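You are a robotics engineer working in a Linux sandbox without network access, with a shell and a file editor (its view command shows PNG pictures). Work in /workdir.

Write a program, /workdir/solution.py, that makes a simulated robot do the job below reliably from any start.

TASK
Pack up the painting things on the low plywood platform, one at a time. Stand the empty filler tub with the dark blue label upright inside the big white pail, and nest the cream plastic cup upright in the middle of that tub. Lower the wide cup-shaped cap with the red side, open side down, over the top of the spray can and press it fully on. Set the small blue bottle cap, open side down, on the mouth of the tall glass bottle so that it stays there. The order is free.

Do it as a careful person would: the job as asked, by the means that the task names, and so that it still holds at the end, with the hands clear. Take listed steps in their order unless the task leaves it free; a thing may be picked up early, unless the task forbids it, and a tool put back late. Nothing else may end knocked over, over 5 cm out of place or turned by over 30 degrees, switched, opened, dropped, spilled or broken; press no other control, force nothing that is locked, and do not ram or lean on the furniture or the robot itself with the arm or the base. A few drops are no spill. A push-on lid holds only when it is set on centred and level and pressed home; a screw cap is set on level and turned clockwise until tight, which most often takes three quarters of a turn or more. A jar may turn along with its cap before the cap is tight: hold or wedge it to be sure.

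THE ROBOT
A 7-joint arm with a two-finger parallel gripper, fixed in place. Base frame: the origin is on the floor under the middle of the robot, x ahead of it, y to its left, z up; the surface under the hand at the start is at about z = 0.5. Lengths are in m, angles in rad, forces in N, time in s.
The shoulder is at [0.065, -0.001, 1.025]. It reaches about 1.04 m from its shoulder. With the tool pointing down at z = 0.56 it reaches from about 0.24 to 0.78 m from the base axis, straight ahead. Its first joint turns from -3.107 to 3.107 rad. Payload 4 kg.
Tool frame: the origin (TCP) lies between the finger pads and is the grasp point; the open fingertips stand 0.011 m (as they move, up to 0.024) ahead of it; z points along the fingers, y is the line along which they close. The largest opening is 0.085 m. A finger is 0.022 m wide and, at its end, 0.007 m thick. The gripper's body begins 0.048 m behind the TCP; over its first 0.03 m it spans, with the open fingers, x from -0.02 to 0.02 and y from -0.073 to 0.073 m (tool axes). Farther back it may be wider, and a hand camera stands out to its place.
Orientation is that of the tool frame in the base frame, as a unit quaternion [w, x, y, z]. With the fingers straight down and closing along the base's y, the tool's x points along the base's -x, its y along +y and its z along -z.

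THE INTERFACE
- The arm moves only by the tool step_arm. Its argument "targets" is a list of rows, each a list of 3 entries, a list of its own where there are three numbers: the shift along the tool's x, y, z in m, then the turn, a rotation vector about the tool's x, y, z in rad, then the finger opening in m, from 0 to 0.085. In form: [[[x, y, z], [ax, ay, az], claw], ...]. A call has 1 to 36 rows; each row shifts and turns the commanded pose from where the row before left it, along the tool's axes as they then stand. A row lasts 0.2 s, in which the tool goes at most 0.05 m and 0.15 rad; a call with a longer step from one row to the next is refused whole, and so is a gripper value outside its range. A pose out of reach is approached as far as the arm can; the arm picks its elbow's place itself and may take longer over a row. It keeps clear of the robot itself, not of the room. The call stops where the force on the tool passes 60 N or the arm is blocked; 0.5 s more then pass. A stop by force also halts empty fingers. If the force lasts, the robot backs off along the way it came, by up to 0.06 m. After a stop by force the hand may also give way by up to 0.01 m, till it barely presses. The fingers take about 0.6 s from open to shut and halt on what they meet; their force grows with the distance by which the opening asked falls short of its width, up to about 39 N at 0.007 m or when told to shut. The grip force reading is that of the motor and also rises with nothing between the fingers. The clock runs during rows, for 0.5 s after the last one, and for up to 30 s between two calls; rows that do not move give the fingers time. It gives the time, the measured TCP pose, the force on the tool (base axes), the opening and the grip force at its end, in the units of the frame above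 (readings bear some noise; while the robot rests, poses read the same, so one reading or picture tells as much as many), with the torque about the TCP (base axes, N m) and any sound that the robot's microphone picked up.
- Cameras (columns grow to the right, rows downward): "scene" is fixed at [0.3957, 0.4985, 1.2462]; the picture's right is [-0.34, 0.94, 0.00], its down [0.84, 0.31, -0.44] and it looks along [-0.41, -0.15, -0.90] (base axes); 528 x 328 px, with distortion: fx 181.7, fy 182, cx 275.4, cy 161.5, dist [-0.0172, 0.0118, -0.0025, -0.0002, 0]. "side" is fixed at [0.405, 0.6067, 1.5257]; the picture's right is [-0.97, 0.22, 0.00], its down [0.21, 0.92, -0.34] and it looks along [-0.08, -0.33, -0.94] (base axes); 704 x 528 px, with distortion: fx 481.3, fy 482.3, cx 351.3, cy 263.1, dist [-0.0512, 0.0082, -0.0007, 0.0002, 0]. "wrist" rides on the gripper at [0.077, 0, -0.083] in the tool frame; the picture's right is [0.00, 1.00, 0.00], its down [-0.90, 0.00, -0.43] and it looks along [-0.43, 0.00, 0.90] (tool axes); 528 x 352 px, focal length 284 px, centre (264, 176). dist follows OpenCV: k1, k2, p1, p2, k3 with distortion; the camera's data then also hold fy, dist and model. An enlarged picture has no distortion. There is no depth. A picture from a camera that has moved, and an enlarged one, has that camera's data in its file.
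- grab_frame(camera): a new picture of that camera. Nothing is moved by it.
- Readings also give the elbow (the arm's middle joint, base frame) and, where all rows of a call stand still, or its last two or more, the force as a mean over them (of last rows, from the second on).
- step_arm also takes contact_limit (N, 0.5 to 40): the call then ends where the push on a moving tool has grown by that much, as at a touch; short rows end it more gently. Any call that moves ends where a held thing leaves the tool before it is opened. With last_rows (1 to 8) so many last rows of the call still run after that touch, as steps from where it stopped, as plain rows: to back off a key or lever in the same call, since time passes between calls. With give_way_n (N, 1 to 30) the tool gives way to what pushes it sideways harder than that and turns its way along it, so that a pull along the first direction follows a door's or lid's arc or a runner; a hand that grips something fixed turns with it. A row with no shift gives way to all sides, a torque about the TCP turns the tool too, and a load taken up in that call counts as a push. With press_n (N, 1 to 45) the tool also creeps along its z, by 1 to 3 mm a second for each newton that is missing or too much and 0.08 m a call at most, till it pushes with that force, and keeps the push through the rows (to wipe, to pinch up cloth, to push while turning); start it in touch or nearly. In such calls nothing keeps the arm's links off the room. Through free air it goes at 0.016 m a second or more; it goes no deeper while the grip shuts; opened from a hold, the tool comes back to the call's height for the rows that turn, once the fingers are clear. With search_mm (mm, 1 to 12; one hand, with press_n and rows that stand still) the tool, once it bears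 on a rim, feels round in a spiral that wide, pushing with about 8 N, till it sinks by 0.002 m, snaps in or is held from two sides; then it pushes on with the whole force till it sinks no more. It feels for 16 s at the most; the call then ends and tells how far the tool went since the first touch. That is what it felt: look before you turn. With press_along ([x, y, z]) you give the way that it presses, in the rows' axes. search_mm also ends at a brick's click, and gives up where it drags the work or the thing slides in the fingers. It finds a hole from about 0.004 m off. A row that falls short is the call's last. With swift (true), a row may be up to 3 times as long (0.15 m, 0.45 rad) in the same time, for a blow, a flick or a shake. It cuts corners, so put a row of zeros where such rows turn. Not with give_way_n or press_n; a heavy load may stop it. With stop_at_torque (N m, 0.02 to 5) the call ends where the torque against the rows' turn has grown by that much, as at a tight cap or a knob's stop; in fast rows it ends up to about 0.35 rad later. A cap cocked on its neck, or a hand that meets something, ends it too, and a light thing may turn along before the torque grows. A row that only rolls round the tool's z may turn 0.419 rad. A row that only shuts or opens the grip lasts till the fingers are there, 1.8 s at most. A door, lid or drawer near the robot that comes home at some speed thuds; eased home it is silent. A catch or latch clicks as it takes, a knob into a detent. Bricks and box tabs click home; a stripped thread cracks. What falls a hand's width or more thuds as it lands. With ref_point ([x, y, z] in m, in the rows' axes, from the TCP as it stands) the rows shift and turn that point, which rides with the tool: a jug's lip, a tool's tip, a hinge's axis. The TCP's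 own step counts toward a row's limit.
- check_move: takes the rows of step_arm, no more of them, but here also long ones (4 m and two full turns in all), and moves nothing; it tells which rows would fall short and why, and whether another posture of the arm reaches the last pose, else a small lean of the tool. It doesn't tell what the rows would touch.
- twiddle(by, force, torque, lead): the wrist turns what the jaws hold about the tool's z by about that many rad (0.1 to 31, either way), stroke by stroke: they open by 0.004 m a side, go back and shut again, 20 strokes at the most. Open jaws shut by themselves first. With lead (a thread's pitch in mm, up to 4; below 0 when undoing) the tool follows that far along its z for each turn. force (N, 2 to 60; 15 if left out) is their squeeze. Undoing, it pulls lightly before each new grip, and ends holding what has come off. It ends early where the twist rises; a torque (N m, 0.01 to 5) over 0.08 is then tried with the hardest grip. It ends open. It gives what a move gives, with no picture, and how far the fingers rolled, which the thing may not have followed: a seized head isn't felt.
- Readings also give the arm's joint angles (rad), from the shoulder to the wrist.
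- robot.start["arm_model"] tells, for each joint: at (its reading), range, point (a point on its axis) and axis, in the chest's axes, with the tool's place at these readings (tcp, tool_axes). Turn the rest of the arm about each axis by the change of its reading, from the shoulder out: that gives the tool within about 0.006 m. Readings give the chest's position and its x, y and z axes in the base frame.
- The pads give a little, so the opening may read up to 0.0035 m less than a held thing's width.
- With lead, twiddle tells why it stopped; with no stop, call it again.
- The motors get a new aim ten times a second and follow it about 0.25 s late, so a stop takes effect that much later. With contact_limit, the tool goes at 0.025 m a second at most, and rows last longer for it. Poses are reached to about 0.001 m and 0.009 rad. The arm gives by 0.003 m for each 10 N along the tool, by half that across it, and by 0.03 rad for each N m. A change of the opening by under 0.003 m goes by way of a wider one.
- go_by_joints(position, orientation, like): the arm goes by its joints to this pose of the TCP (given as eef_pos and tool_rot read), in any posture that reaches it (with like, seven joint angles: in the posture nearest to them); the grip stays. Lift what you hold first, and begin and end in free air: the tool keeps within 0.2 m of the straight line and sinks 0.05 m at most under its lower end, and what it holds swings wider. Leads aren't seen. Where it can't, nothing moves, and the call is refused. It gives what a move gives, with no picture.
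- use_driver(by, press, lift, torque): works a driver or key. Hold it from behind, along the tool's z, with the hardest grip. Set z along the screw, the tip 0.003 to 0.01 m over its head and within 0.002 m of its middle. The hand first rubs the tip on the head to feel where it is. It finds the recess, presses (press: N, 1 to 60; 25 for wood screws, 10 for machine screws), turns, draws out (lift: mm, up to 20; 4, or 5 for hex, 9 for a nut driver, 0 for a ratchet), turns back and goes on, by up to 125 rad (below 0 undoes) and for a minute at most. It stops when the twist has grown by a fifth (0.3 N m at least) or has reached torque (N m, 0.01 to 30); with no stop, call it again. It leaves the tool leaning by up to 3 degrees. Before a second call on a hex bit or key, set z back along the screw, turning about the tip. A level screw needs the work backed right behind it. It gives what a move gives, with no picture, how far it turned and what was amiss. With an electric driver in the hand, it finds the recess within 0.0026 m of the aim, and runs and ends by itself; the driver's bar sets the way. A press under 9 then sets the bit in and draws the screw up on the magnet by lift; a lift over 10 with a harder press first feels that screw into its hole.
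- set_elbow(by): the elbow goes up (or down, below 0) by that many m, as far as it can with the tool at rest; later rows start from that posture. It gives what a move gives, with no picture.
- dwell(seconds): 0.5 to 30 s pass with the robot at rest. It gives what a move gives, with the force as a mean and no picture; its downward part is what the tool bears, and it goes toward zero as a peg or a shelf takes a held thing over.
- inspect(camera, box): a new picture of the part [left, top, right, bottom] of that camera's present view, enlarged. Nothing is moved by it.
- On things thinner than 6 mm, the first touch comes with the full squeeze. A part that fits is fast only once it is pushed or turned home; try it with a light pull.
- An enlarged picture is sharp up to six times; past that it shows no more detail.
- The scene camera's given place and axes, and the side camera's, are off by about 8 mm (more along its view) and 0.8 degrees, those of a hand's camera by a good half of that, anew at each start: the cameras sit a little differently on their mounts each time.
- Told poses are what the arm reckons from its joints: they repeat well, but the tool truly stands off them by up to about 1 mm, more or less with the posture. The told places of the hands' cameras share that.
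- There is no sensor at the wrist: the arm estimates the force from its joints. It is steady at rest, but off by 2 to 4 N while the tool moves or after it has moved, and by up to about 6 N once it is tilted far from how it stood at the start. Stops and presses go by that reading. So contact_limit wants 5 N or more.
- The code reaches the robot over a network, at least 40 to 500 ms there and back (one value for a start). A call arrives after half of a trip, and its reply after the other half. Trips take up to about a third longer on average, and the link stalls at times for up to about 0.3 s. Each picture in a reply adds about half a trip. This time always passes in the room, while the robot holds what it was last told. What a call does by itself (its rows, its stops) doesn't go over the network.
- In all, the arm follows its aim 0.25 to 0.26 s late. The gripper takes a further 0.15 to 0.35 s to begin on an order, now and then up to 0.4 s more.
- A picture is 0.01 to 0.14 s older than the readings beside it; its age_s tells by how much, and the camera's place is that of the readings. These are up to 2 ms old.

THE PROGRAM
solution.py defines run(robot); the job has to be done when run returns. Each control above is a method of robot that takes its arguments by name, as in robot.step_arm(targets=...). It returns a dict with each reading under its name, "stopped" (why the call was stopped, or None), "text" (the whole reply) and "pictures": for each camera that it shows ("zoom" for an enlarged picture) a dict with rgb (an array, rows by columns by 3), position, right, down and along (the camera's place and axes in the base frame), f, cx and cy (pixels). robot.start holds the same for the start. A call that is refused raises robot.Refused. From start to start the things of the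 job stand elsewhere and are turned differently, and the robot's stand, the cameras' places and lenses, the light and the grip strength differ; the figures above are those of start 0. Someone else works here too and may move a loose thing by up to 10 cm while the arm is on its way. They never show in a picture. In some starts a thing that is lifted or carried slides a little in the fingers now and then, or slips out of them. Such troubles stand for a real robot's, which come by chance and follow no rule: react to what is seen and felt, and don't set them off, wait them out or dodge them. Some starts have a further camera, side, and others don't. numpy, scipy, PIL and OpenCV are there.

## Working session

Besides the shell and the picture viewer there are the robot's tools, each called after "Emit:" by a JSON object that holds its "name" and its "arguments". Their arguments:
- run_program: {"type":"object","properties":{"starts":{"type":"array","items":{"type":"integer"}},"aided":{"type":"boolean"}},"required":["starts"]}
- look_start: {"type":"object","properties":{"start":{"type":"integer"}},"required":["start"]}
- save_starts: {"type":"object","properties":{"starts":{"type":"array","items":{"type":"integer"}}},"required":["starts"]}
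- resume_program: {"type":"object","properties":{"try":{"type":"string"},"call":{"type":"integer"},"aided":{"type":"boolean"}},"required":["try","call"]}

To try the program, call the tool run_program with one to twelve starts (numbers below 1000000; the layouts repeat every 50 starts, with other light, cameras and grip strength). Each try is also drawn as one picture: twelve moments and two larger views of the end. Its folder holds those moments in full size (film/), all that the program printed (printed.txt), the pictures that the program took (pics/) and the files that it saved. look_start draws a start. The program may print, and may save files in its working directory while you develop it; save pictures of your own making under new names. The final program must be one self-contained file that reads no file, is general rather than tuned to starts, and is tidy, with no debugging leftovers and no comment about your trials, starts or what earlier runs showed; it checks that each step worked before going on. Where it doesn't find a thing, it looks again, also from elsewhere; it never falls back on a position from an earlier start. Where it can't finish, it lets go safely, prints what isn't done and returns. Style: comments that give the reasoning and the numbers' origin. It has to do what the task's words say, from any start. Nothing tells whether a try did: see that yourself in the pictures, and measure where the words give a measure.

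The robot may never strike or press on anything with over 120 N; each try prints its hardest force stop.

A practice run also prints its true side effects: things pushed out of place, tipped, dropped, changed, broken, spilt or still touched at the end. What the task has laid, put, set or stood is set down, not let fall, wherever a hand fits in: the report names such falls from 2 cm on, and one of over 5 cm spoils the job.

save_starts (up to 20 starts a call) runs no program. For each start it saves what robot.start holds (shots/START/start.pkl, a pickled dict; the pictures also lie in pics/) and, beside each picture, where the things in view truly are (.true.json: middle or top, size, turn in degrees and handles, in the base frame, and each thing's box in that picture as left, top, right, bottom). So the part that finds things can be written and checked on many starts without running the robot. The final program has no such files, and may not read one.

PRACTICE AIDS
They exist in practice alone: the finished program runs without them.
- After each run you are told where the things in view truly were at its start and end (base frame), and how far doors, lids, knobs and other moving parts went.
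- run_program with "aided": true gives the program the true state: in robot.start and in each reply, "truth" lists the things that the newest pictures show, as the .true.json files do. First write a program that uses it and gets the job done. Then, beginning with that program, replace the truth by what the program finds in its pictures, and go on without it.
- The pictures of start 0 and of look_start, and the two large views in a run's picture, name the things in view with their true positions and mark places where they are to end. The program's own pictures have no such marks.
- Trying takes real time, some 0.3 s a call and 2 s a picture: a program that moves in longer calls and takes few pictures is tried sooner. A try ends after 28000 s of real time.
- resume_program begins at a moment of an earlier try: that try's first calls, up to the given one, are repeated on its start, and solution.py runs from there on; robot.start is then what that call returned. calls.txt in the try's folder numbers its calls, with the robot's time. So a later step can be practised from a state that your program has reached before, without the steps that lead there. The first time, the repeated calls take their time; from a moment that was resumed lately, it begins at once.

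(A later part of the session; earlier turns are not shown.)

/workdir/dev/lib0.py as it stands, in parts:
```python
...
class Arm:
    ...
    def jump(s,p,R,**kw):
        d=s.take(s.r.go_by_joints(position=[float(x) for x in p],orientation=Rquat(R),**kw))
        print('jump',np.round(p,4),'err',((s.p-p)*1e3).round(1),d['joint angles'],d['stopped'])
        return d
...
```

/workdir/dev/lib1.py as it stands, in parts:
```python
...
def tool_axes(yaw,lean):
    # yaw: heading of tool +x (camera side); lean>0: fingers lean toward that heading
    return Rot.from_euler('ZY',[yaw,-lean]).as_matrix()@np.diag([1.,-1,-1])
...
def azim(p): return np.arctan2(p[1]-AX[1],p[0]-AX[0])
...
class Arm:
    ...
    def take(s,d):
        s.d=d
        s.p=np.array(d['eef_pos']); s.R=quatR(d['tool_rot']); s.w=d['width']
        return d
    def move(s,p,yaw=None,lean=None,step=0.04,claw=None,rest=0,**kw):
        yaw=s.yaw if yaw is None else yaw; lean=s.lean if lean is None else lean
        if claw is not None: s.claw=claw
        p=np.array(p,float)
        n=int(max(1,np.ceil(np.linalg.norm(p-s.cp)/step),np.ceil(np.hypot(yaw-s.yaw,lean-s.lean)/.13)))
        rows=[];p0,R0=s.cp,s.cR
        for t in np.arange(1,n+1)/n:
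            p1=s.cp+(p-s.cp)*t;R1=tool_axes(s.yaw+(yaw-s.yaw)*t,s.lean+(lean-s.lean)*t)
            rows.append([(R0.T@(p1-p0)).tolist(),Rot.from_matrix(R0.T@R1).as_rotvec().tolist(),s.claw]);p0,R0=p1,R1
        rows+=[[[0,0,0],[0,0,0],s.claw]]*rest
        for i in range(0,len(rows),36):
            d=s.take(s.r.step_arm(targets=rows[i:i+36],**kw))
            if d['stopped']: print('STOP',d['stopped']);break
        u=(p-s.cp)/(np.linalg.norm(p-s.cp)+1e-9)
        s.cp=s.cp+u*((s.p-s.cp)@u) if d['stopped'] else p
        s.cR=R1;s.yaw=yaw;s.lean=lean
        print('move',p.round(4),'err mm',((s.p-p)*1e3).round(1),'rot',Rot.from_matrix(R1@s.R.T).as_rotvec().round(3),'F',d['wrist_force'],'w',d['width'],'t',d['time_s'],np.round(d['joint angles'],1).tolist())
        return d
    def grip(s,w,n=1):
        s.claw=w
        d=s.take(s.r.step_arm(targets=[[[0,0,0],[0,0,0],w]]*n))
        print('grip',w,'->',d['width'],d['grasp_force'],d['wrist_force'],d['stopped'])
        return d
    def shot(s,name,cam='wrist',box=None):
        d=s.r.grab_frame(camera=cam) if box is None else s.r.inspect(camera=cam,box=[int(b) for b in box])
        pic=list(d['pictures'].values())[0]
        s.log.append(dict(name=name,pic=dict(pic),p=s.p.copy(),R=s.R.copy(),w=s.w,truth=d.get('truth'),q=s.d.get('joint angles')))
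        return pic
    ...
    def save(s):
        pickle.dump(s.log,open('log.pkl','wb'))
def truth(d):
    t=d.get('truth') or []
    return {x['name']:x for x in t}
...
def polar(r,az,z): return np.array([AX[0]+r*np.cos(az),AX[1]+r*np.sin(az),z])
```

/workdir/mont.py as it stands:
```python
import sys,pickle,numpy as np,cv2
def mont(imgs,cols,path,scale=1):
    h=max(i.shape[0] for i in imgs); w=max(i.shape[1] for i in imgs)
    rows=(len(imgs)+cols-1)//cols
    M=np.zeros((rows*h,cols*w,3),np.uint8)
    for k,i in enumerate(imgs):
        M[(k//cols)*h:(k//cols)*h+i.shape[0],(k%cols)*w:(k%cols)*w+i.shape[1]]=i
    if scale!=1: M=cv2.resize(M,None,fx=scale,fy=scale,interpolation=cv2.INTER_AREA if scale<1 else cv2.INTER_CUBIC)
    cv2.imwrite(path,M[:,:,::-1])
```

Emit:
{"name": "run_program", "arguments": {"starts": [0,1,6,10], "aided": true}}

```text
start 0: the program ran to its end; ended at 28 s after 19 calls; force stops 0; side effects: none; picture: runs/008_start0/film.png
truly, at the start (base frame, m): screw cap middle [0.442, 0.378, 0.507], turned -45.0 degrees; glass bottle middle [0.44, 0.477, 0.627], turned 36.0 degrees; spray paint can middle [0.332, 0.279, 0.586], turned -49.0 degrees; empty filler tub middle [0.537, 0.206, 0.567], turned 70.0 degrees; white pot top [0.206, 0.503, 0.504], turned -90.0 degrees; plastic cup middle [0.605, 0.385, 0.542], turned 94.0 degrees; white pail middle [0.206, 0.503, 0.6], turned -90.0 degrees
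truly, at the end (base frame, m): screw cap middle [0.442, 0.378, 0.507], turned -45.0 degrees; glass bottle middle [0.44, 0.477, 0.627], turned 36.0 degrees; spray paint can middle [0.332, 0.279, 0.586], turned -49.0 degrees; empty filler tub middle [0.537, 0.206, 0.567], turned 70.0 degrees; white pot top [0.206, 0.503, 0.504], turned -90.0 degrees; plastic cup middle [0.605, 0.385, 0.542], turned 94.0 degrees
move [0.2359 0.5293 0.969 ] err mm [-0.2 -0.5  0.6] rot [ 0.001 -0.005 -0.   ] F [0.2, -0.1, -3.1] w 0.0851 t 3.8 [1.5, 0.4, 0.4, 1.9, -0.4, 0.4, 0.4]
move [0.4866 0.3593 0.969 ] err mm [ 0.   0.8 -0.4] rot [-0.    -0.002 -0.002] F [0.1, 0.9, -1.1] w 0.0851 t 6.0 [1.1, 0.4, 0.5, 1.9, -0.5, 0.4, 0.5]
move [0.6115 0.0833 0.969 ] err mm [ 0.3 -1.1 -0.3] rot [-0.004 -0.002 -0.003] F [0.1, 1.4, -1.1] w 0.0851 t 8.3 [0.6, 0.4, 0.7, 1.9, -0.7, 0.5, 0.6]
move [0.3595 0.2522 0.8874] err mm [ 70.7 -47.1  22.6] rot [ 0.049 -0.07   0.154] F [0.8, -0.4, -0.7] w 0.0851 t 12.4 [-0.4, 0.6, -1.3, 2.5, -0.9, -0.8, 1.1]
move [0.5212 0.3885 0.847 ] err mm [ 85.3 -74.7   4.6] rot [ 0.05  -0.078  0.15 ] F [-2.2, 0.5, -2.4] w 0.0851 t 15.6 [0.2, 1.2, -1.0, 0.8, -2.3, -1.6, 2.8]
move [0.5036 0.3736 0.86  ] err mm [ 97.9 -64.3  -4.1] rot [ 0.081 -0.041  1.129] F [-0.5, 0.5, -1.9] w 0.0851 t 17.6 [0.2, 1.4, -1.6, 0.9, -1.7, -1.8, 3.1]
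move [0.5036 0.3736 0.86  ] err mm [ 97.7 -64.1  -4.1] rot [0.108 0.014 2.319] F [-2.2, 0.7, -2.0] w 0.0851 t 18.6 [0.2, 1.4, -1.8, 0.9, -1.6, -1.9, 3.1]
move [0.5036 0.3736 0.86  ] err mm [ 97.8 -64.   -3.8] rot [0.108 0.015 2.314] F [-2.2, 0.8, -2.3] w 0.0851 t 25.4 [0.2, 1.3, -1.4, 0.9, -1.9, -1.7, -0.9]
move [0.5036 0.3736 0.86  ] err mm [ 97.8 -64.4  -4.5] rot [0.103 0.017 2.316] F [0.4, 0.6, -1.9] w 0.0851 t 28.1 [0.2, 1.3, -1.3, 0.9, -2.0, -1.6, -2.1]

start 1: the program ran to its end; ended at 34 s after 19 calls; force stops 0; side effects: none; picture: runs/008_start1/film.png
truly, at the start (base frame, m): screw cap middle [0.579, 0.24, 0.507], turned -45.0 degrees; glass bottle middle [0.597, 0.458, 0.627], turned -179.0 degrees; spray paint can middle [0.414, 0.27, 0.586], turned -30.0 degrees; empty filler tub middle [0.681, 0.049, 0.567], turned -44.0 degrees; white pot top [0.281, 0.536, 0.504], turned 133.0 degrees; plastic cup middle [0.682, 0.335, 0.542], turned -113.0 degrees
truly, at the end (base frame, m): screw cap middle [0.579, 0.24, 0.507], turned -45.0 degrees; glass bottle middle [0.597, 0.458, 0.627], turned -179.0 degrees; spray paint can middle [0.414, 0.27, 0.586], turned -30.0 degrees; empty filler tub middle [0.681, 0.049, 0.567], turned -44.0 degrees; white pot top [0.281, 0.536, 0.504], turned 133.0 degrees; plastic cup middle [0.682, 0.335, 0.542], turned -113.0 degrees; white pail middle [0.281, 0.536, 0.6], turned 133.0 degrees; spray can cap middle [0.452, 0.523, 0.525], turned -45.0 degrees
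move [0.6115 0.0833 0.969 ] err mm [ 0.8 -0.9  0.5] rot [ 0.003  0.    -0.001] F [-0.3, 0.7, -0.2] w 0.0853 t 5.4 [0.1, 0.4, -0.1, 1.9, 0.1, 0.4, -0.1]
move [0.4866 0.3593 0.969 ] err mm [ 0.4  0.7 -0.2] rot [0.005 0.001 0.006] F [-0.5, 0.7, -0.9] w 0.0853 t 8.0 [0.5, 0.4, -0.2, 1.9, 0.2, 0.4, -0.2]
move [0.2359 0.5293 0.969 ] err mm [-0.1  0.7 -0.9] rot [0.006 0.001 0.   ] F [-0.1, 1.8, -0.3] w 0.0853 t 10.5 [1.0, 0.4, -0.3, 1.8, 0.3, 0.4, -0.3]
move [0.3595 0.2522 0.8874] err mm [-36.9  84.9  25.2] rot [ 0.066 -0.067 -0.162] F [0.5, 1.9, -0.2] w 0.0853 t 14.2 [0.9, 0.3, -0.1, 2.5, -0.2, -0.4, 0.2]
move [0.5212 0.3885 0.847 ] err mm [-65.2 106.1   5.1] rot [ 0.066 -0.065 -0.164] F [-1.2, 0.2, -0.2] w 0.0853 t 17.1 [0.9, 1.0, 0.2, 0.8, -0.1, 1.4, 0.0]
move [0.5036 0.3736 0.86  ] err mm [-61.1 104.7   7.3] rot [ 0.067 -0.068 -0.169] F [-0.7, 0.8, 0.4] w 0.0853 t 20.5 [0.8, 1.0, -0.2, 0.9, 0.1, 1.4, 1.3]
move [0.5036 0.3736 0.86  ] err mm [-60.8 104.3   7.6] rot [ 0.065 -0.065 -0.167] F [-1.6, 0.5, 0.6] w 0.0853 t 23.4 [0.7, 1.0, -0.4, 0.9, 0.3, 1.4, 2.4]
move [0.5036 0.3736 0.86  ] err mm [-61.  103.7   7.6] rot [ 0.062 -0.063 -0.165] F [-2.1, 0.2, 0.0] w 0.0853 t 30.6 [1.1, 1.0, 0.4, 1.0, -0.4, 1.4, -1.2]
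move [0.5036 0.3736 0.86  ] err mm [-61.5 104.3   7.3] rot [ 0.067 -0.066 -0.168] F [-1.6, 0.1, 0.0] w 0.0853 t 33.5 [1.2, 1.0, 0.7, 1.0, -0.6, 1.4, -2.3]

start 6: the program ran to its end; ended at 37 s after 19 calls; force stops 0; side effects: none; picture: runs/008_start6/film.png
truly, at the start (base frame, m): screw cap middle [0.677, 0.215, 0.507], turned -45.0 degrees; glass bottle middle [0.646, 0.344, 0.627], turned 129.0 degrees; spray paint can middle [0.551, 0.144, 0.586], turned 60.0 degrees; empty filler tub middle [0.738, 0.269, 0.567], turned 32.0 degrees; plastic cup middle [0.822, 0.058, 0.542], turned 42.0 degrees
truly, at the end (base frame, m): screw cap middle [0.677, 0.215, 0.507], turned -45.0 degrees; glass bottle middle [0.646, 0.344, 0.627], turned 129.0 degrees; spray paint can middle [0.551, 0.144, 0.586], turned 60.0 degrees; empty filler tub middle [0.738, 0.269, 0.567], turned 32.0 degrees; white pot top [0.297, 0.489, 0.504], turned 180.0 degrees; plastic cup middle [0.822, 0.058, 0.542], turned 42.0 degrees; white pail middle [0.297, 0.489, 0.6], turned 180.0 degrees; spray can cap middle [0.549, 0.497, 0.525], turned -45.0 degrees
move [0.6115 0.0833 0.969 ] err mm [ 0.9 -0.8  0.9] rot [0.002 0.003 0.003] F [-0.8, -1.0, 0.2] w 0.0851 t 5.9 [-0.0, 0.4, -0.2, 1.9, 0.2, 0.4, -0.2]
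move [0.4866 0.3593 0.969 ] err mm [ 1.2 -0.4  0.2] rot [0.002 0.005 0.005] F [-0.8, -1.1, 0.8] w 0.0851 t 8.7 [0.5, 0.4, -0.3, 1.9, 0.3, 0.4, -0.3]
move [0.2359 0.5293 0.969 ] err mm [ 0.5  0.3 -0.1] rot [-0.002  0.005  0.004] F [0.6, -1.6, -0.4] w 0.0851 t 11.4 [0.9, 0.4, -0.4, 1.9, 0.4, 0.4, -0.4]
move [0.3595 0.2522 0.8874] err mm [-36.7  84.3  25.3] rot [ 0.064 -0.069 -0.17 ] F [-1.5, -0.5, -0.7] w 0.0851 t 16.0 [0.8, 0.3, -0.1, 2.5, -0.2, -0.4, 0.1]
move [0.5212 0.3885 0.847 ] err mm [-64.1 105.2   5.9] rot [ 0.065 -0.066 -0.165] F [-0.2, -1.4, -0.3] w 0.0851 t 19.2 [0.9, 1.0, 0.2, 0.8, -0.1, 1.4, 0.0]
move [0.5036 0.3736 0.86  ] err mm [-61.1 103.9   8.4] rot [ 0.063 -0.066 -0.167] F [-0.6, 0.7, 0.3] w 0.0851 t 22.7 [0.8, 1.0, -0.2, 0.9, 0.1, 1.4, 1.3]
move [0.5036 0.3736 0.86  ] err mm [-60.4 103.9   8.9] rot [ 0.06  -0.068 -0.167] F [-0.8, 0.5, -0.1] w 0.0851 t 25.9 [0.7, 1.0, -0.4, 0.9, 0.3, 1.4, 2.4]
move [0.5036 0.3736 0.86  ] err mm [-60.6 104.2   8.1] rot [ 0.063 -0.068 -0.167] F [-0.8, -1.2, -0.8] w 0.0851 t 33.3 [1.1, 1.0, 0.5, 0.9, -0.4, 1.4, -1.2]
move [0.5036 0.3736 0.86  ] err mm [-60.9 104.3   8.3] rot [ 0.067 -0.063 -0.168] F [-0.3, -0.7, -0.6] w 0.0851 t 36.5 [1.2, 1.0, 0.7, 1.0, -0.6, 1.4, -2.3]

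start 10: the program ran to its end; ended at 32 s after 19 calls; force stops 0; side effects: none; picture: runs/008_start10/film.png
truly, at the start (base frame, m): screw cap middle [0.655, 0.236, 0.507], turned -45.0 degrees; glass bottle middle [0.555, 0.195, 0.627], turned -113.0 degrees; spray paint can middle [0.666, 0.109, 0.586], turned -23.0 degrees; empty filler tub middle [0.86, 0.198, 0.567], turned -29.0 degrees; white pot top [0.455, 0.305, 0.504], turned -157.0 degrees; plastic cup middle [0.745, 0.004, 0.542], turned 48.0 degrees; white pail middle [0.455, 0.305, 0.6], turned -157.0 degrees
truly, at the end (base frame, m): screw cap middle [0.655, 0.236, 0.507], turned -45.0 degrees; glass bottle middle [0.555, 0.195, 0.627], turned -113.0 degrees; spray paint can middle [0.666, 0.109, 0.586], turned -23.0 degrees; empty filler tub middle [0.86, 0.198, 0.567], turned -29.0 degrees; white pot top [0.455, 0.305, 0.504], turned -157.0 degrees; plastic cup middle [0.745, 0.004, 0.542], turned 48.0 degrees; white pail middle [0.455, 0.305, 0.6], turned -157.0 degrees; spray can cap middle [0.527, 0.519, 0.525], turned -45.0 degrees
move [0.6115 0.0833 0.969 ] err mm [-0.1 -0.7  0.3] rot [-0.001  0.    -0.   ] F [-2.4, -1.0, -0.5] w 0.0851 t 5.4 [0.1, 0.3, -0.0, 1.9, 0.0, 0.4, -0.0]
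move [0.4866 0.3593 0.969 ] err mm [ 0.2 -0.4  0.2] rot [0.006 0.002 0.002] F [-2.4, -2.2, -0.4] w 0.0851 t 7.6 [0.6, 0.4, -0.1, 1.9, 0.2, 0.4, -0.1]
move [0.2359 0.5293 0.969 ] err mm [ 0.3 -0.6 -0.1] rot [ 0.    -0.001  0.001] F [-4.1, -2.0, -0.8] w 0.0851 t 10.6 [1.0, 0.4, -0.3, 1.9, 0.3, 0.4, -0.2]
move [0.3595 0.2522 0.8874] err mm [-37.7  84.4  25.2] rot [ 0.065 -0.067 -0.169] F [-2.1, -1.1, -1.1] w 0.0851 t 14.5 [0.8, 0.3, -0.1, 2.5, -0.2, -0.4, 0.2]
move [0.5212 0.3885 0.847 ] err mm [-65.3 106.    5.1] rot [ 0.073 -0.065 -0.17 ] F [-0.6, -0.9, -0.7] w 0.0851 t 17.1 [0.9, 1.0, 0.1, 0.8, -0.1, 1.4, 0.0]
move [0.5036 0.3736 0.86  ] err mm [-62.1 103.8   7.7] rot [ 0.066 -0.066 -0.17 ] F [0.4, 1.1, -1.8] w 0.0851 t 20.0 [0.8, 1.0, -0.2, 0.9, 0.1, 1.4, 1.3]
move [0.5036 0.3736 0.86  ] err mm [-61.7 104.    8.2] rot [ 0.064 -0.067 -0.167] F [-0.4, 0.1, 0.1] w 0.0851 t 22.7 [0.7, 1.0, -0.4, 0.9, 0.4, 1.4, 2.4]
move [0.5036 0.3736 0.86  ] err mm [-62.5 103.8   7.4] rot [ 0.07  -0.066 -0.169] F [0.3, 0.4, -0.3] w 0.0851 t 29.5 [1.1, 1.0, 0.4, 0.9, -0.4, 1.4, -1.2]
move [0.5036 0.3736 0.86  ] err mm [-61.7 104.2   7.4] rot [ 0.071 -0.068 -0.167] F [0.8, 0.0, 0.1] w 0.0851 t 32.2 [1.1, 1.0, 0.7, 0.9, -0.5, 1.4, -2.3]
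```

```bash
cd /workdir; cat runs/*_start6/printed.txt; python3 -c "
import sys,glob; sys.path.insert(0,'dev')
from rect import *
L=pickle.load(open(glob.glob('runs/*_start6/log.pkl')[0],'rb'))+pickle.load(open(glob.glob('runs/*_start10/log.pkl')[0],'rb'))[:3]
mont([l['pic']['rgb'] for l in L],3,'v/a.png')"
```

```text
move [0.6115 0.0833 0.969 ] err mm [ 0.9 -0.8  0.9] rot [0.002 0.003 0.003] F [-0.8, -1.0, 0.2] w 0.0851 t 5.9 [-0.0, 0.4, -0.2, 1.9, 0.2, 0.4, -0.2]
move [0.4866 0.3593 0.969 ] err mm [ 1.2 -0.4  0.2] rot [0.002 0.005 0.005] F [-0.8, -1.1, 0.8] w 0.0851 t 8.7 [0.5, 0.4, -0.3, 1.9, 0.3, 0.4, -0.3]
move [0.2359 0.5293 0.969 ] err mm [ 0.5  0.3 -0.1] rot [-0.002  0.005  0.004] F [0.6, -1.6, -0.4] w 0.0851 t 11.4 [0.9, 0.4, -0.4, 1.9, 0.4, 0.4, -0.4]
move [0.3595 0.2522 0.8874] err mm [-36.7  84.3  25.3] rot [ 0.064 -0.069 -0.17 ] F [-1.5, -0.5, -0.7] w 0.0851 t 16.0 [0.8, 0.3, -0.1, 2.5, -0.2, -0.4, 0.1]
move [0.5212 0.3885 0.847 ] err mm [-64.1 105.2   5.9] rot [ 0.065 -0.066 -0.165] F [-0.2, -1.4, -0.3] w 0.0851 t 19.2 [0.9, 1.0, 0.2, 0.8, -0.1, 1.4, 0.0]
move [0.5036 0.3736 0.86  ] err mm [-61.1 103.9   8.4] rot [ 0.063 -0.066 -0.167] F [-0.6, 0.7, 0.3] w 0.0851 t 22.7 [0.8, 1.0, -0.2, 0.9, 0.1, 1.4, 1.3]
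move [0.5036 0.3736 0.86  ] err mm [-60.4 103.9   8.9] rot [ 0.06  -0.068 -0.167] F [-0.8, 0.5, -0.1] w 0.0851 t 25.9 [0.7, 1.0, -0.4, 0.9, 0.3, 1.4, 2.4]
move [0.5036 0.3736 0.86  ] err mm [-60.6 104.2   8.1] rot [ 0.063 -0.068 -0.167] F [-0.8, -1.2, -0.8] w 0.0851 t 33.3 [1.1, 1.0, 0.5, 0.9, -0.4, 1.4, -1.2]
move [0.5036 0.3736 0.86  ] err mm [-60.9 104.3   8.3] rot [ 0.067 -0.063 -0.168] F [-0.3, -0.7, -0.6] w 0.0851 t 36.5 [1.2, 1.0, 0.7, 1.0, -0.6, 1.4, -2.3]
```

View /workdir/v/a.png

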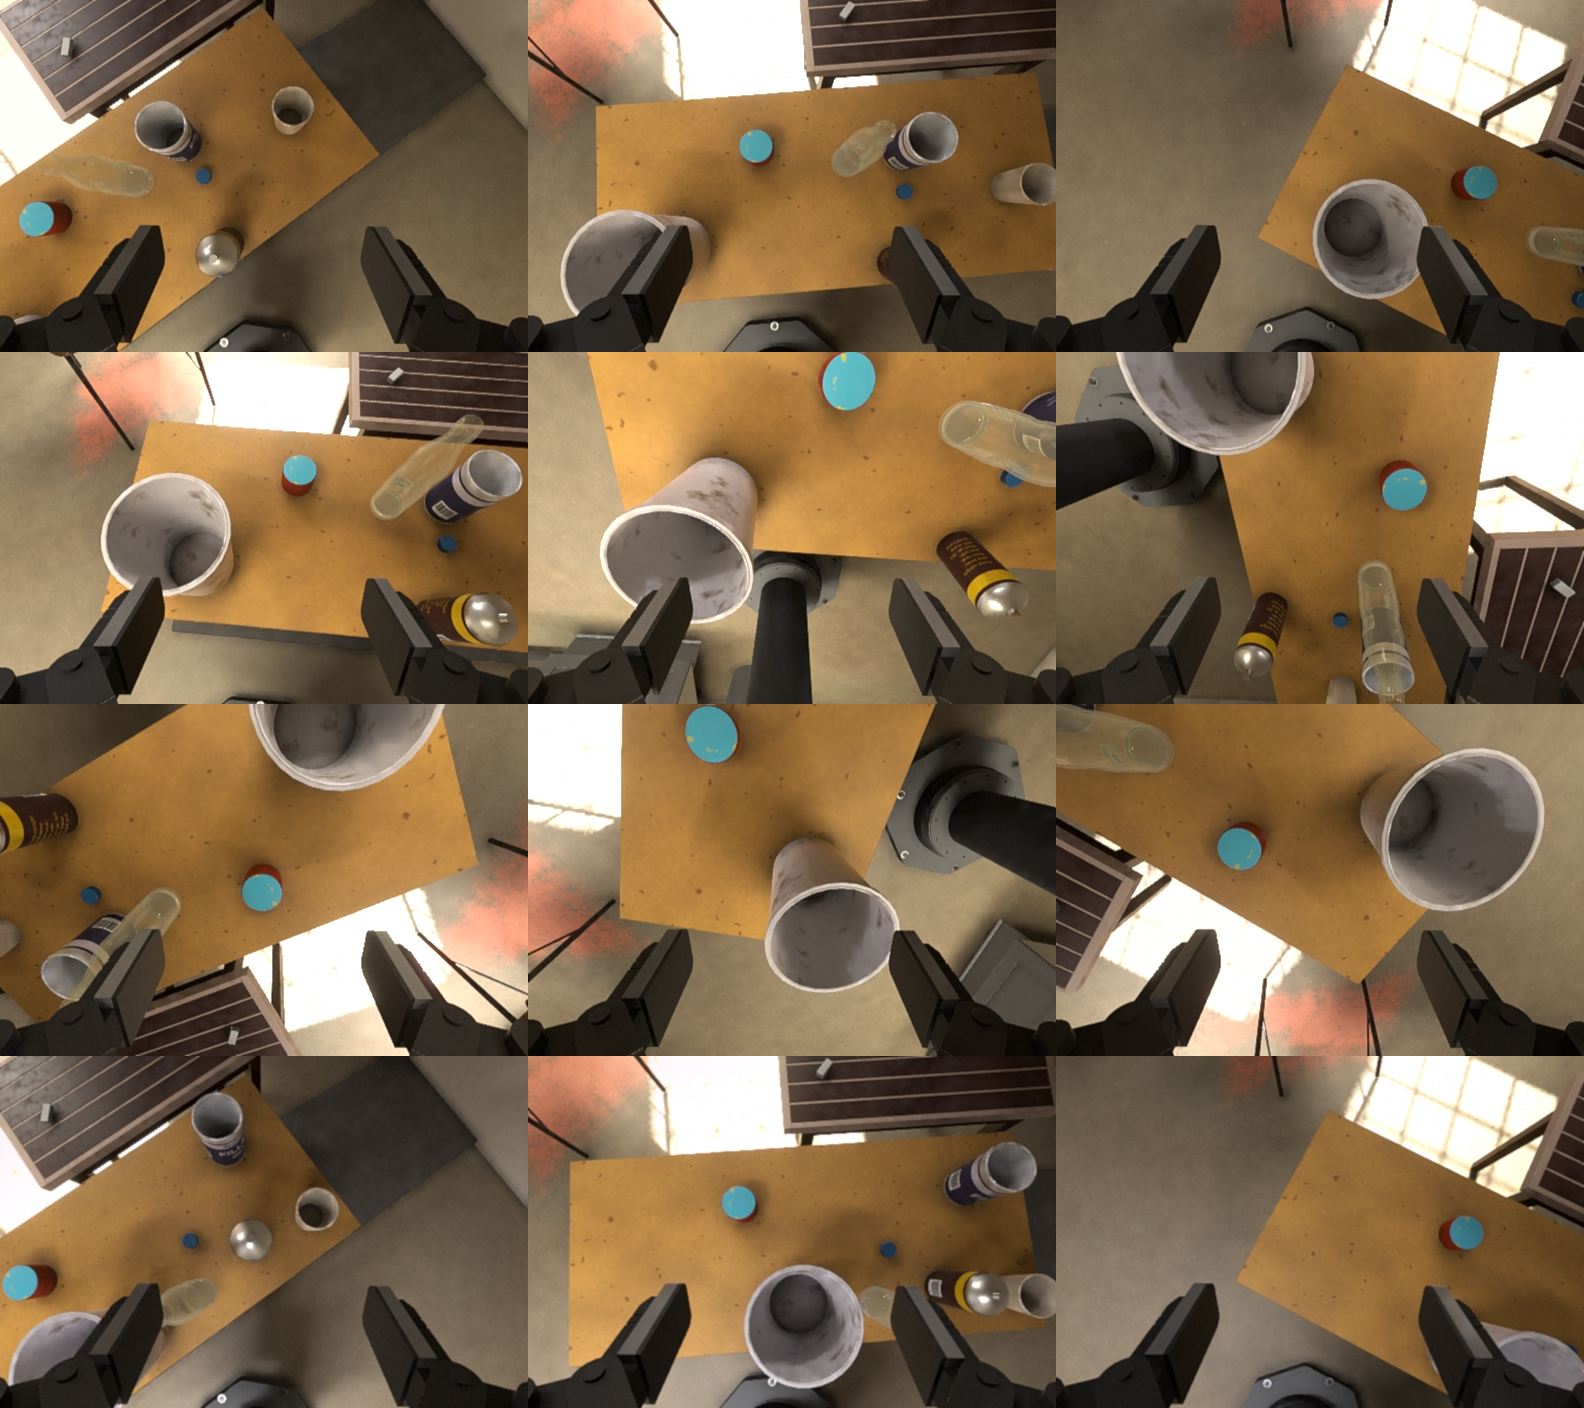

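```bash
cd /workdir; python3 - <<'E'
s=open('dev/lib1.py').read()
s=s.replace("""        s.cR=R1;s.yaw=yaw;s.lean=lean
""","""        s.cR=R1;s.yaw=yaw;s.lean=lean
        if not d['stopped'] and (np.linalg.norm(s.p-p)>.004 or Rot.from_matrix(R1@s.R.T).magnitude()>.03):
            print('SHORT',d['text'].splitlines()[-1]); s.cp=s.p.copy(); s.cR=s.R.copy()
""")
s=s.replace("""    def grip(s""","""    def jump(s,p,yaw,lean):
        R=tool_axes(yaw,lean); q=Rot.from_matrix(R).as_quat(); p=np.array(p,float); az=azim(p)
        t0=time.time()
        d=s.take(s.r.go_by_joints(position=p.tolist(),orientation=[q[3],q[0],q[1],q[2]],like=[az,.6,0,1.6,0,.8,yaw-az]))
        s.cp=p;s.cR=R;s.yaw=yaw;s.lean=lean
        print('jump',p.round(4),'err mm',((s.p-p)*1e3).round(1),'rot',Rot.from_matrix(R@s.R.T).as_rotvec().round(3),'t',d['time_s'],np.round(d['joint angles'],1).tolist(),round(time.time()-t0,1))
    def elbow(s):
        t0=time.time()
        d=s.take(s.r.set_elbow(by=0.3))
        print('elbow err mm',((s.p-s.cp)*1e3).round(1),'t',d['time_s'],np.round(d['joint angles'],1).tolist(),d['text'].splitlines()[-1],round(time.time()-t0,1))
    def grip(s""")
open('dev/lib1.py','w').write(s)
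E
cat > dev/e6.py <<'E'
def run(robot):
    a=Arm(robot)
    azs=[0.15,0.7,1.25]
    if azim(a.p)>0.7: azs=azs[::-1]
    for k,az in enumerate(azs):
        (a.move if k else a.jump)(polar(.52,az,1.12),az,0.40); a.shot('survey')
        for x in (0,264):
            for y in (0,110): a.shot('tile','wrist',[x,y,x+264,y+176])
    az=0.7
    a.move(polar(.53,az,.92),az,0.8); a.shot('cal'); a.elbow()
    a.move(polar(.62,az,.86),az,0.); a.shot('cal')
    for r,dy in ((.58,1.5),(.52,2.7),(.58,-1.5)):
        a.move(polar(r,az,.86),az+dy,0); a.shot('cal'); a.elbow()
    a.log[0]['T']=truth(robot.grab_frame(camera='side'))
    a.save()
E
cat dev/lib1.py dev/e6.py > solution.py
```

```text
(no output)
```

Emit:
{"name": "run_program", "arguments": {"starts": [0,1], "aided": true}}

```text
start 0: the program ran to its end; ended at 37 s after 33 calls; force stops 0; side effects: none; picture: runs/009_start0/film.png
truly, at the start (base frame, m): screw cap middle [0.442, 0.378, 0.507], turned -45.0 degrees; glass bottle middle [0.44, 0.477, 0.627], turned 36.0 degrees; spray paint can middle [0.332, 0.279, 0.586], turned -49.0 degrees; empty filler tub middle [0.537, 0.206, 0.567], turned 70.0 degrees; white pot top [0.206, 0.503, 0.504], turned -90.0 degrees; plastic cup middle [0.605, 0.385, 0.542], turned 94.0 degrees; white pail middle [0.206, 0.503, 0.6], turned -90.0 degrees
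truly, at the end (base frame, m): screw cap middle [0.442, 0.378, 0.507], turned -45.0 degrees; glass bottle middle [0.44, 0.477, 0.627], turned 36.0 degrees; spray paint can middle [0.332, 0.279, 0.586], turned -49.0 degrees; empty filler tub middle [0.537, 0.206, 0.567], turned 70.0 degrees; white pot top [0.206, 0.503, 0.504], turned -90.0 degrees; plastic cup middle [0.605, 0.385, 0.542], turned 94.0 degrees; white pail middle [0.206, 0.503, 0.6], turned -90.0 degrees
jump [0.224  0.4935 1.12  ] err mm [0.2 0.  0.4] rot [0.004 0.002 0.   ] t 6.2 [1.0, 0.2, -0.3, 1.5, 0.1, 1.1, -0.1] 2.7
move [0.4577 0.335  1.12  ] err mm [-0.2  0.6  0.1] rot [-0.005 -0.003 -0.001] F [-0.5, 1.0, -1.2] w 0.0851 t 9.6 [0.6, 0.2, -0.1, 1.5, 0.0, 1.1, -0.0]
move [0.5742 0.0777 1.12  ] err mm [-0.4 -0.8 -0.5] rot [-0.006 -0.007  0.002] F [-0.7, -0.3, 0.4] w 0.0851 t 12.3 [0.2, 0.2, 0.1, 1.5, -0.1, 1.1, 0.0]
move [0.4654 0.3414 0.92  ] err mm [ 0.8 -0.3 -0.3] rot [-0.001 -0.002 -0.003] F [-0.1, 0.2, -0.5] w 0.0851 t 16.2 [0.7, 0.4, 0.0, 2.3, 0.1, -0.3, -0.1]
elbow err mm [ 0.3 -0.1  0. ] t 17.2 [0.7, 0.4, 0.0, 2.3, 0.1, -0.3, -0.1] chest axes: [[1.0, 0.0, 0.0], [0.0, 1.0, 0.0], [0.0, 0.0, 1.0]] 0.4
move [0.5342 0.3994 0.86  ] err mm [ 0.6 -0.1 -0.2] rot [ 0.002  0.001 -0.   ] F [-0.6, 0.7, -1.0] w 0.0851 t 19.3 [0.7, 0.9, -0.1, 1.1, 0.0, 1.2, -0.0]
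move [0.5036 0.3736 0.86  ] err mm [ 0.7 -0.5  0. ] rot [-0.003  0.004 -0.006] F [-0.8, 2.3, -3.4] w 0.0851 t 22.3 [0.5, 0.8, -0.4, 1.3, 0.3, 1.1, 1.3]
elbow err mm [ 0.7 -0.1 -0.3] t 23.5 [0.6, 0.8, -0.3, 1.3, 0.2, 1.1, 1.3] chest axes: [[1.0, 0.0, 0.0], [0.0, 1.0, 0.0], [0.0, 0.0, 1.0]] 0.6
move [0.4577 0.335  0.86  ] err mm [ 0.3  0.1 -0.6] rot [-0.004  0.001  0.002] F [-0.1, 0.0, -1.4] w 0.0851 t 26.1 [0.3, 0.8, -0.6, 1.5, 0.5, 1.0, 2.3]
elbow err mm [ 0.4  0.2 -0.3] t 27.6 [0.5, 0.7, -0.3, 1.5, 0.3, 1.0, 2.5] chest axes: [[1.0, 0.0, 0.0], [0.0, 1.0, 0.0], [0.0, 0.0, 1.0]] 1.0
move [0.5036 0.3736 0.86  ] err mm [-0.  -0.2 -0.9] rot [-0.003  0.003  0.001] F [0.8, 0.0, -1.7] w 0.0851 t 34.7 [1.1, 0.9, 0.7, 1.3, -0.6, 1.2, -1.1]
elbow err mm [ 0.1 -0.  -0.7] t 36.4 [0.9, 0.8, 0.4, 1.3, -0.3, 1.1, -1.3] chest axes: [[1.0, 0.0, 0.0], [0.0, 1.0, 0.0], [0.0, 0.0, 1.0]] 0.7

start 1: the program ran to its end; ended at 43 s after 33 calls; force stops 0; side effects: none; picture: runs/009_start1/film.png
truly, at the start (base frame, m): screw cap middle [0.579, 0.24, 0.507], turned -45.0 degrees; glass bottle middle [0.597, 0.458, 0.627], turned -179.0 degrees; spray paint can middle [0.414, 0.27, 0.586], turned -30.0 degrees; empty filler tub middle [0.681, 0.049, 0.567], turned -44.0 degrees; white pot top [0.281, 0.536, 0.504], turned 133.0 degrees; plastic cup middle [0.682, 0.335, 0.542], turned -113.0 degrees
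truly, at the end (base frame, m): screw cap middle [0.579, 0.24, 0.507], turned -45.0 degrees; glass bottle middle [0.597, 0.458, 0.627], turned -179.0 degrees; spray paint can middle [0.414, 0.27, 0.586], turned -30.0 degrees; empty filler tub middle [0.681, 0.049, 0.567], turned -44.0 degrees; white pot top [0.281, 0.536, 0.504], turned 133.0 degrees; plastic cup middle [0.682, 0.335, 0.542], turned -113.0 degrees; spray can cap middle [0.452, 0.523, 0.525], turned -45.0 degrees; white pail middle [0.281, 0.536, 0.6], turned 133.0 degrees
jump [0.5742 0.0777 1.12  ] err mm [ 0.3 -0.1  0. ] rot [ 0.002  0.    -0.003] t 8.1 [-0.1, 0.2, -0.3, 1.5, 0.1, 1.1, -0.1] 3.7
move [0.4577 0.335  1.12  ] err mm [-0.4  0.8 -0.2] rot [ 0.007  0.001 -0.   ] F [-0.8, -0.3, -0.4] w 0.0853 t 11.9 [0.3, 0.3, -0.6, 1.4, 0.2, 1.1, -0.2]
move [0.224  0.4935 1.12  ] err mm [-0.7  0.4 -0.4] rot [0.006 0.004 0.   ] F [-0.8, 2.0, -0.5] w 0.0853 t 15.6 [0.7, 0.3, -0.8, 1.4, 0.3, 1.1, -0.2]
move [0.4654 0.3414 0.92  ] err mm [-0.6 -0.1  0.5] rot [0.001 0.001 0.   ] F [0.4, 1.2, -0.3] w 0.0853 t 20.1 [1.0, 0.4, 0.4, 2.3, 0.5, -0.4, -0.5]
elbow err mm [-0.1 -0.3  0.7] t 21.3 [1.0, 0.4, 0.4, 2.3, 0.4, -0.4, -0.5] chest axes: [[1.0, 0.0, 0.0], [0.0, 1.0, 0.0], [0.0, 0.0, 1.0]] 0.5
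move [0.5342 0.3994 0.86  ] err mm [-0.5  0.4 -0.5] rot [-0.003 -0.003  0.002] F [-1.6, 0.7, -0.2] w 0.0853 t 23.7 [0.6, 0.9, -0.2, 1.1, 0.2, 1.2, -0.1]
move [0.5036 0.3736 0.86  ] err mm [ 0.6  0.3 -0.2] rot [ 0.     0.    -0.001] F [-1.5, 0.9, 0.5] w 0.0853 t 27.1 [0.4, 0.9, -0.6, 1.2, 0.5, 1.2, 1.2]
elbow err mm [ 0.4  0.2 -0.2] t 28.9 [0.6, 0.8, -0.3, 1.2, 0.2, 1.1, 1.3] chest axes: [[1.0, 0.0, 0.0], [0.0, 1.0, 0.0], [0.0, 0.0, 1.0]] 0.8
move [0.4577 0.335  0.86  ] err mm [-0.   0.5  0. ] rot [-0.002  0.004 -0.004] F [-0.6, 0.9, -0.3] w 0.0853 t 31.6 [0.3, 0.8, -0.6, 1.5, 0.5, 1.0, 2.3]
elbow err mm [ 0.1  0.6 -0.1] t 33.4 [0.5, 0.7, -0.3, 1.5, 0.2, 1.0, 2.5] chest axes: [[1.0, 0.0, 0.0], [0.0, 1.0, 0.0], [0.0, 0.0, 1.0]] 0.7
move [0.5036 0.3736 0.86  ] err mm [-0.3  0.9  0.1] rot [-0.001  0.003 -0.005] F [-0.9, -0.8, 0.0] w 0.0853 t 40.7 [1.1, 0.9, 0.7, 1.3, -0.6, 1.2, -1.1]
elbow err mm [-0.2  0.3  0. ] t 42.8 [0.9, 0.8, 0.3, 1.3, -0.3, 1.1, -1.3] chest axes: [[1.0, 0.0, 0.0], [0.0, 1.0, 0.0], [0.0, 0.0, 1.0]] 0.9
```

```bash
cd /workdir; python3 -c "
import sys,glob; sys.path.insert(0,'dev')
from rect import *
L=pickle.load(open(sorted(glob.glob('runs/*_start0/log.pkl'))[-1],'rb'))
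mont([l['pic']['rgb'] for l in L if l['name']!='tile']+[L[6]['pic']['rgb']],3,'v/a.png')"
```

```text
(no output)
```

View /workdir/v/a.png

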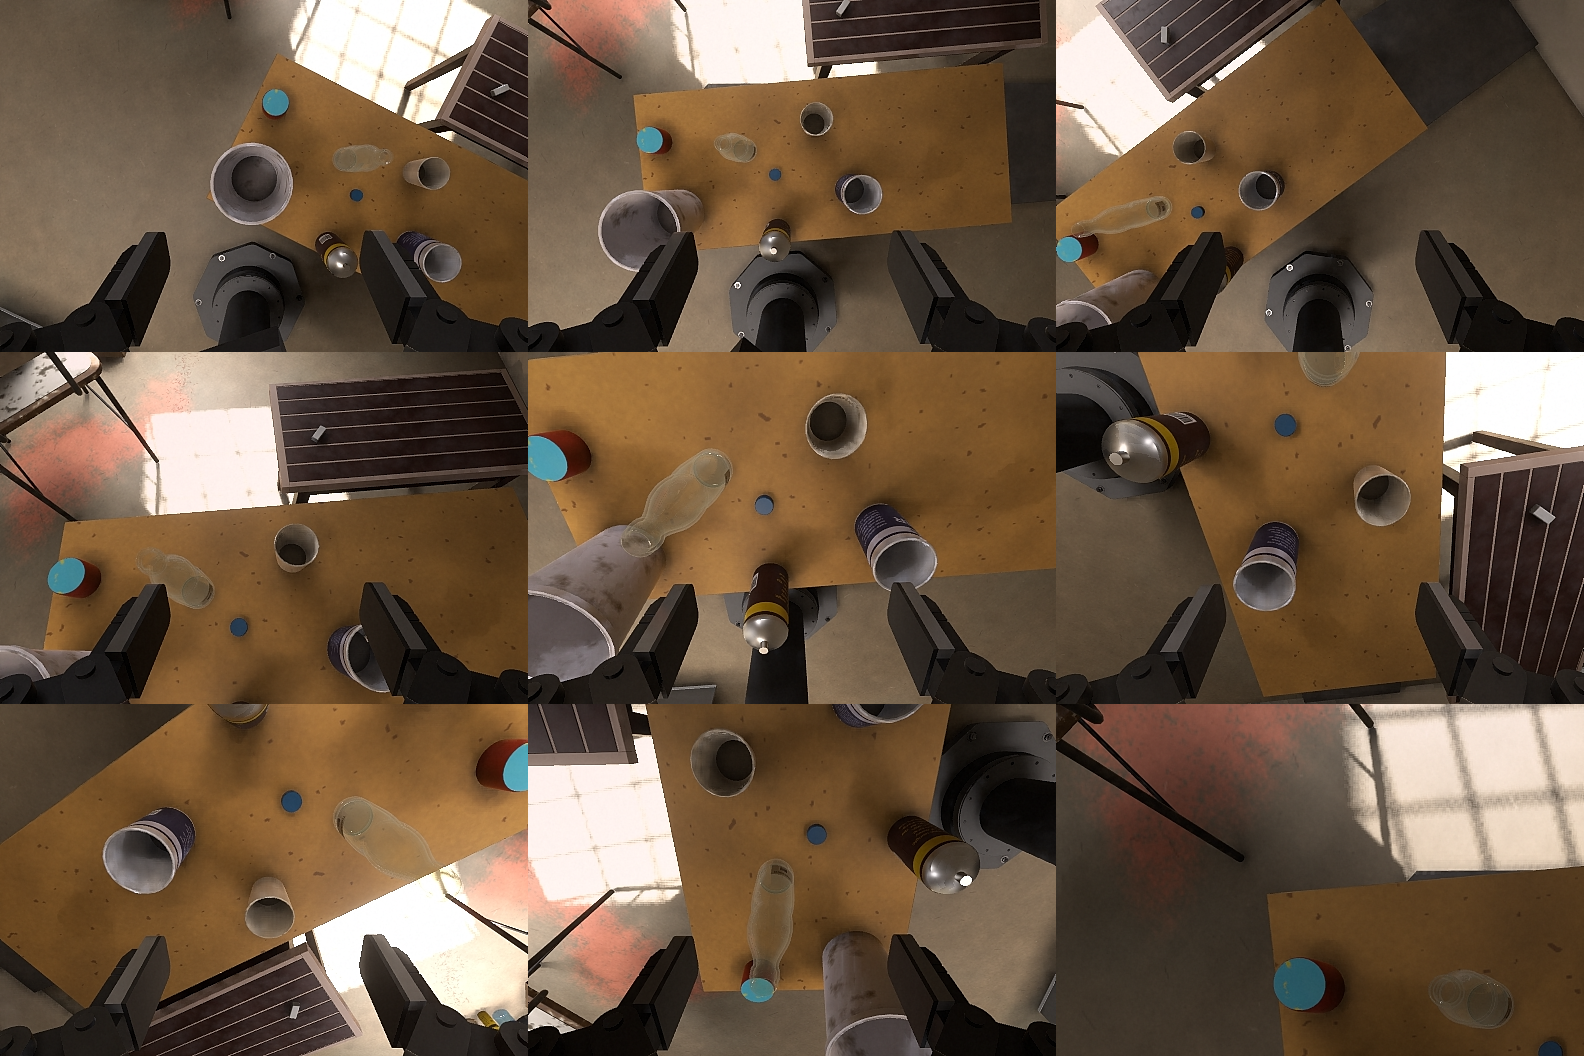

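```bash
cd /workdir; python3 - <<'E'
s=open('dev/e6.py').read()
s=s.replace("""        for x in (0,264):
            for y in (0,110): a.shot('tile','wrist',[x,y,x+264,y+176])
""","").replace("; a.elbow()","").replace("(a.move if k else a.jump)","a.move")
s=s.replace("def run(robot):\n","def run(robot):\n    global print\n    print=lambda *a:None\n")
open('dev/e6.py','w').write(s)
E
cat dev/lib1.py dev/e6.py > solution.py
```

```text
(no output)
```

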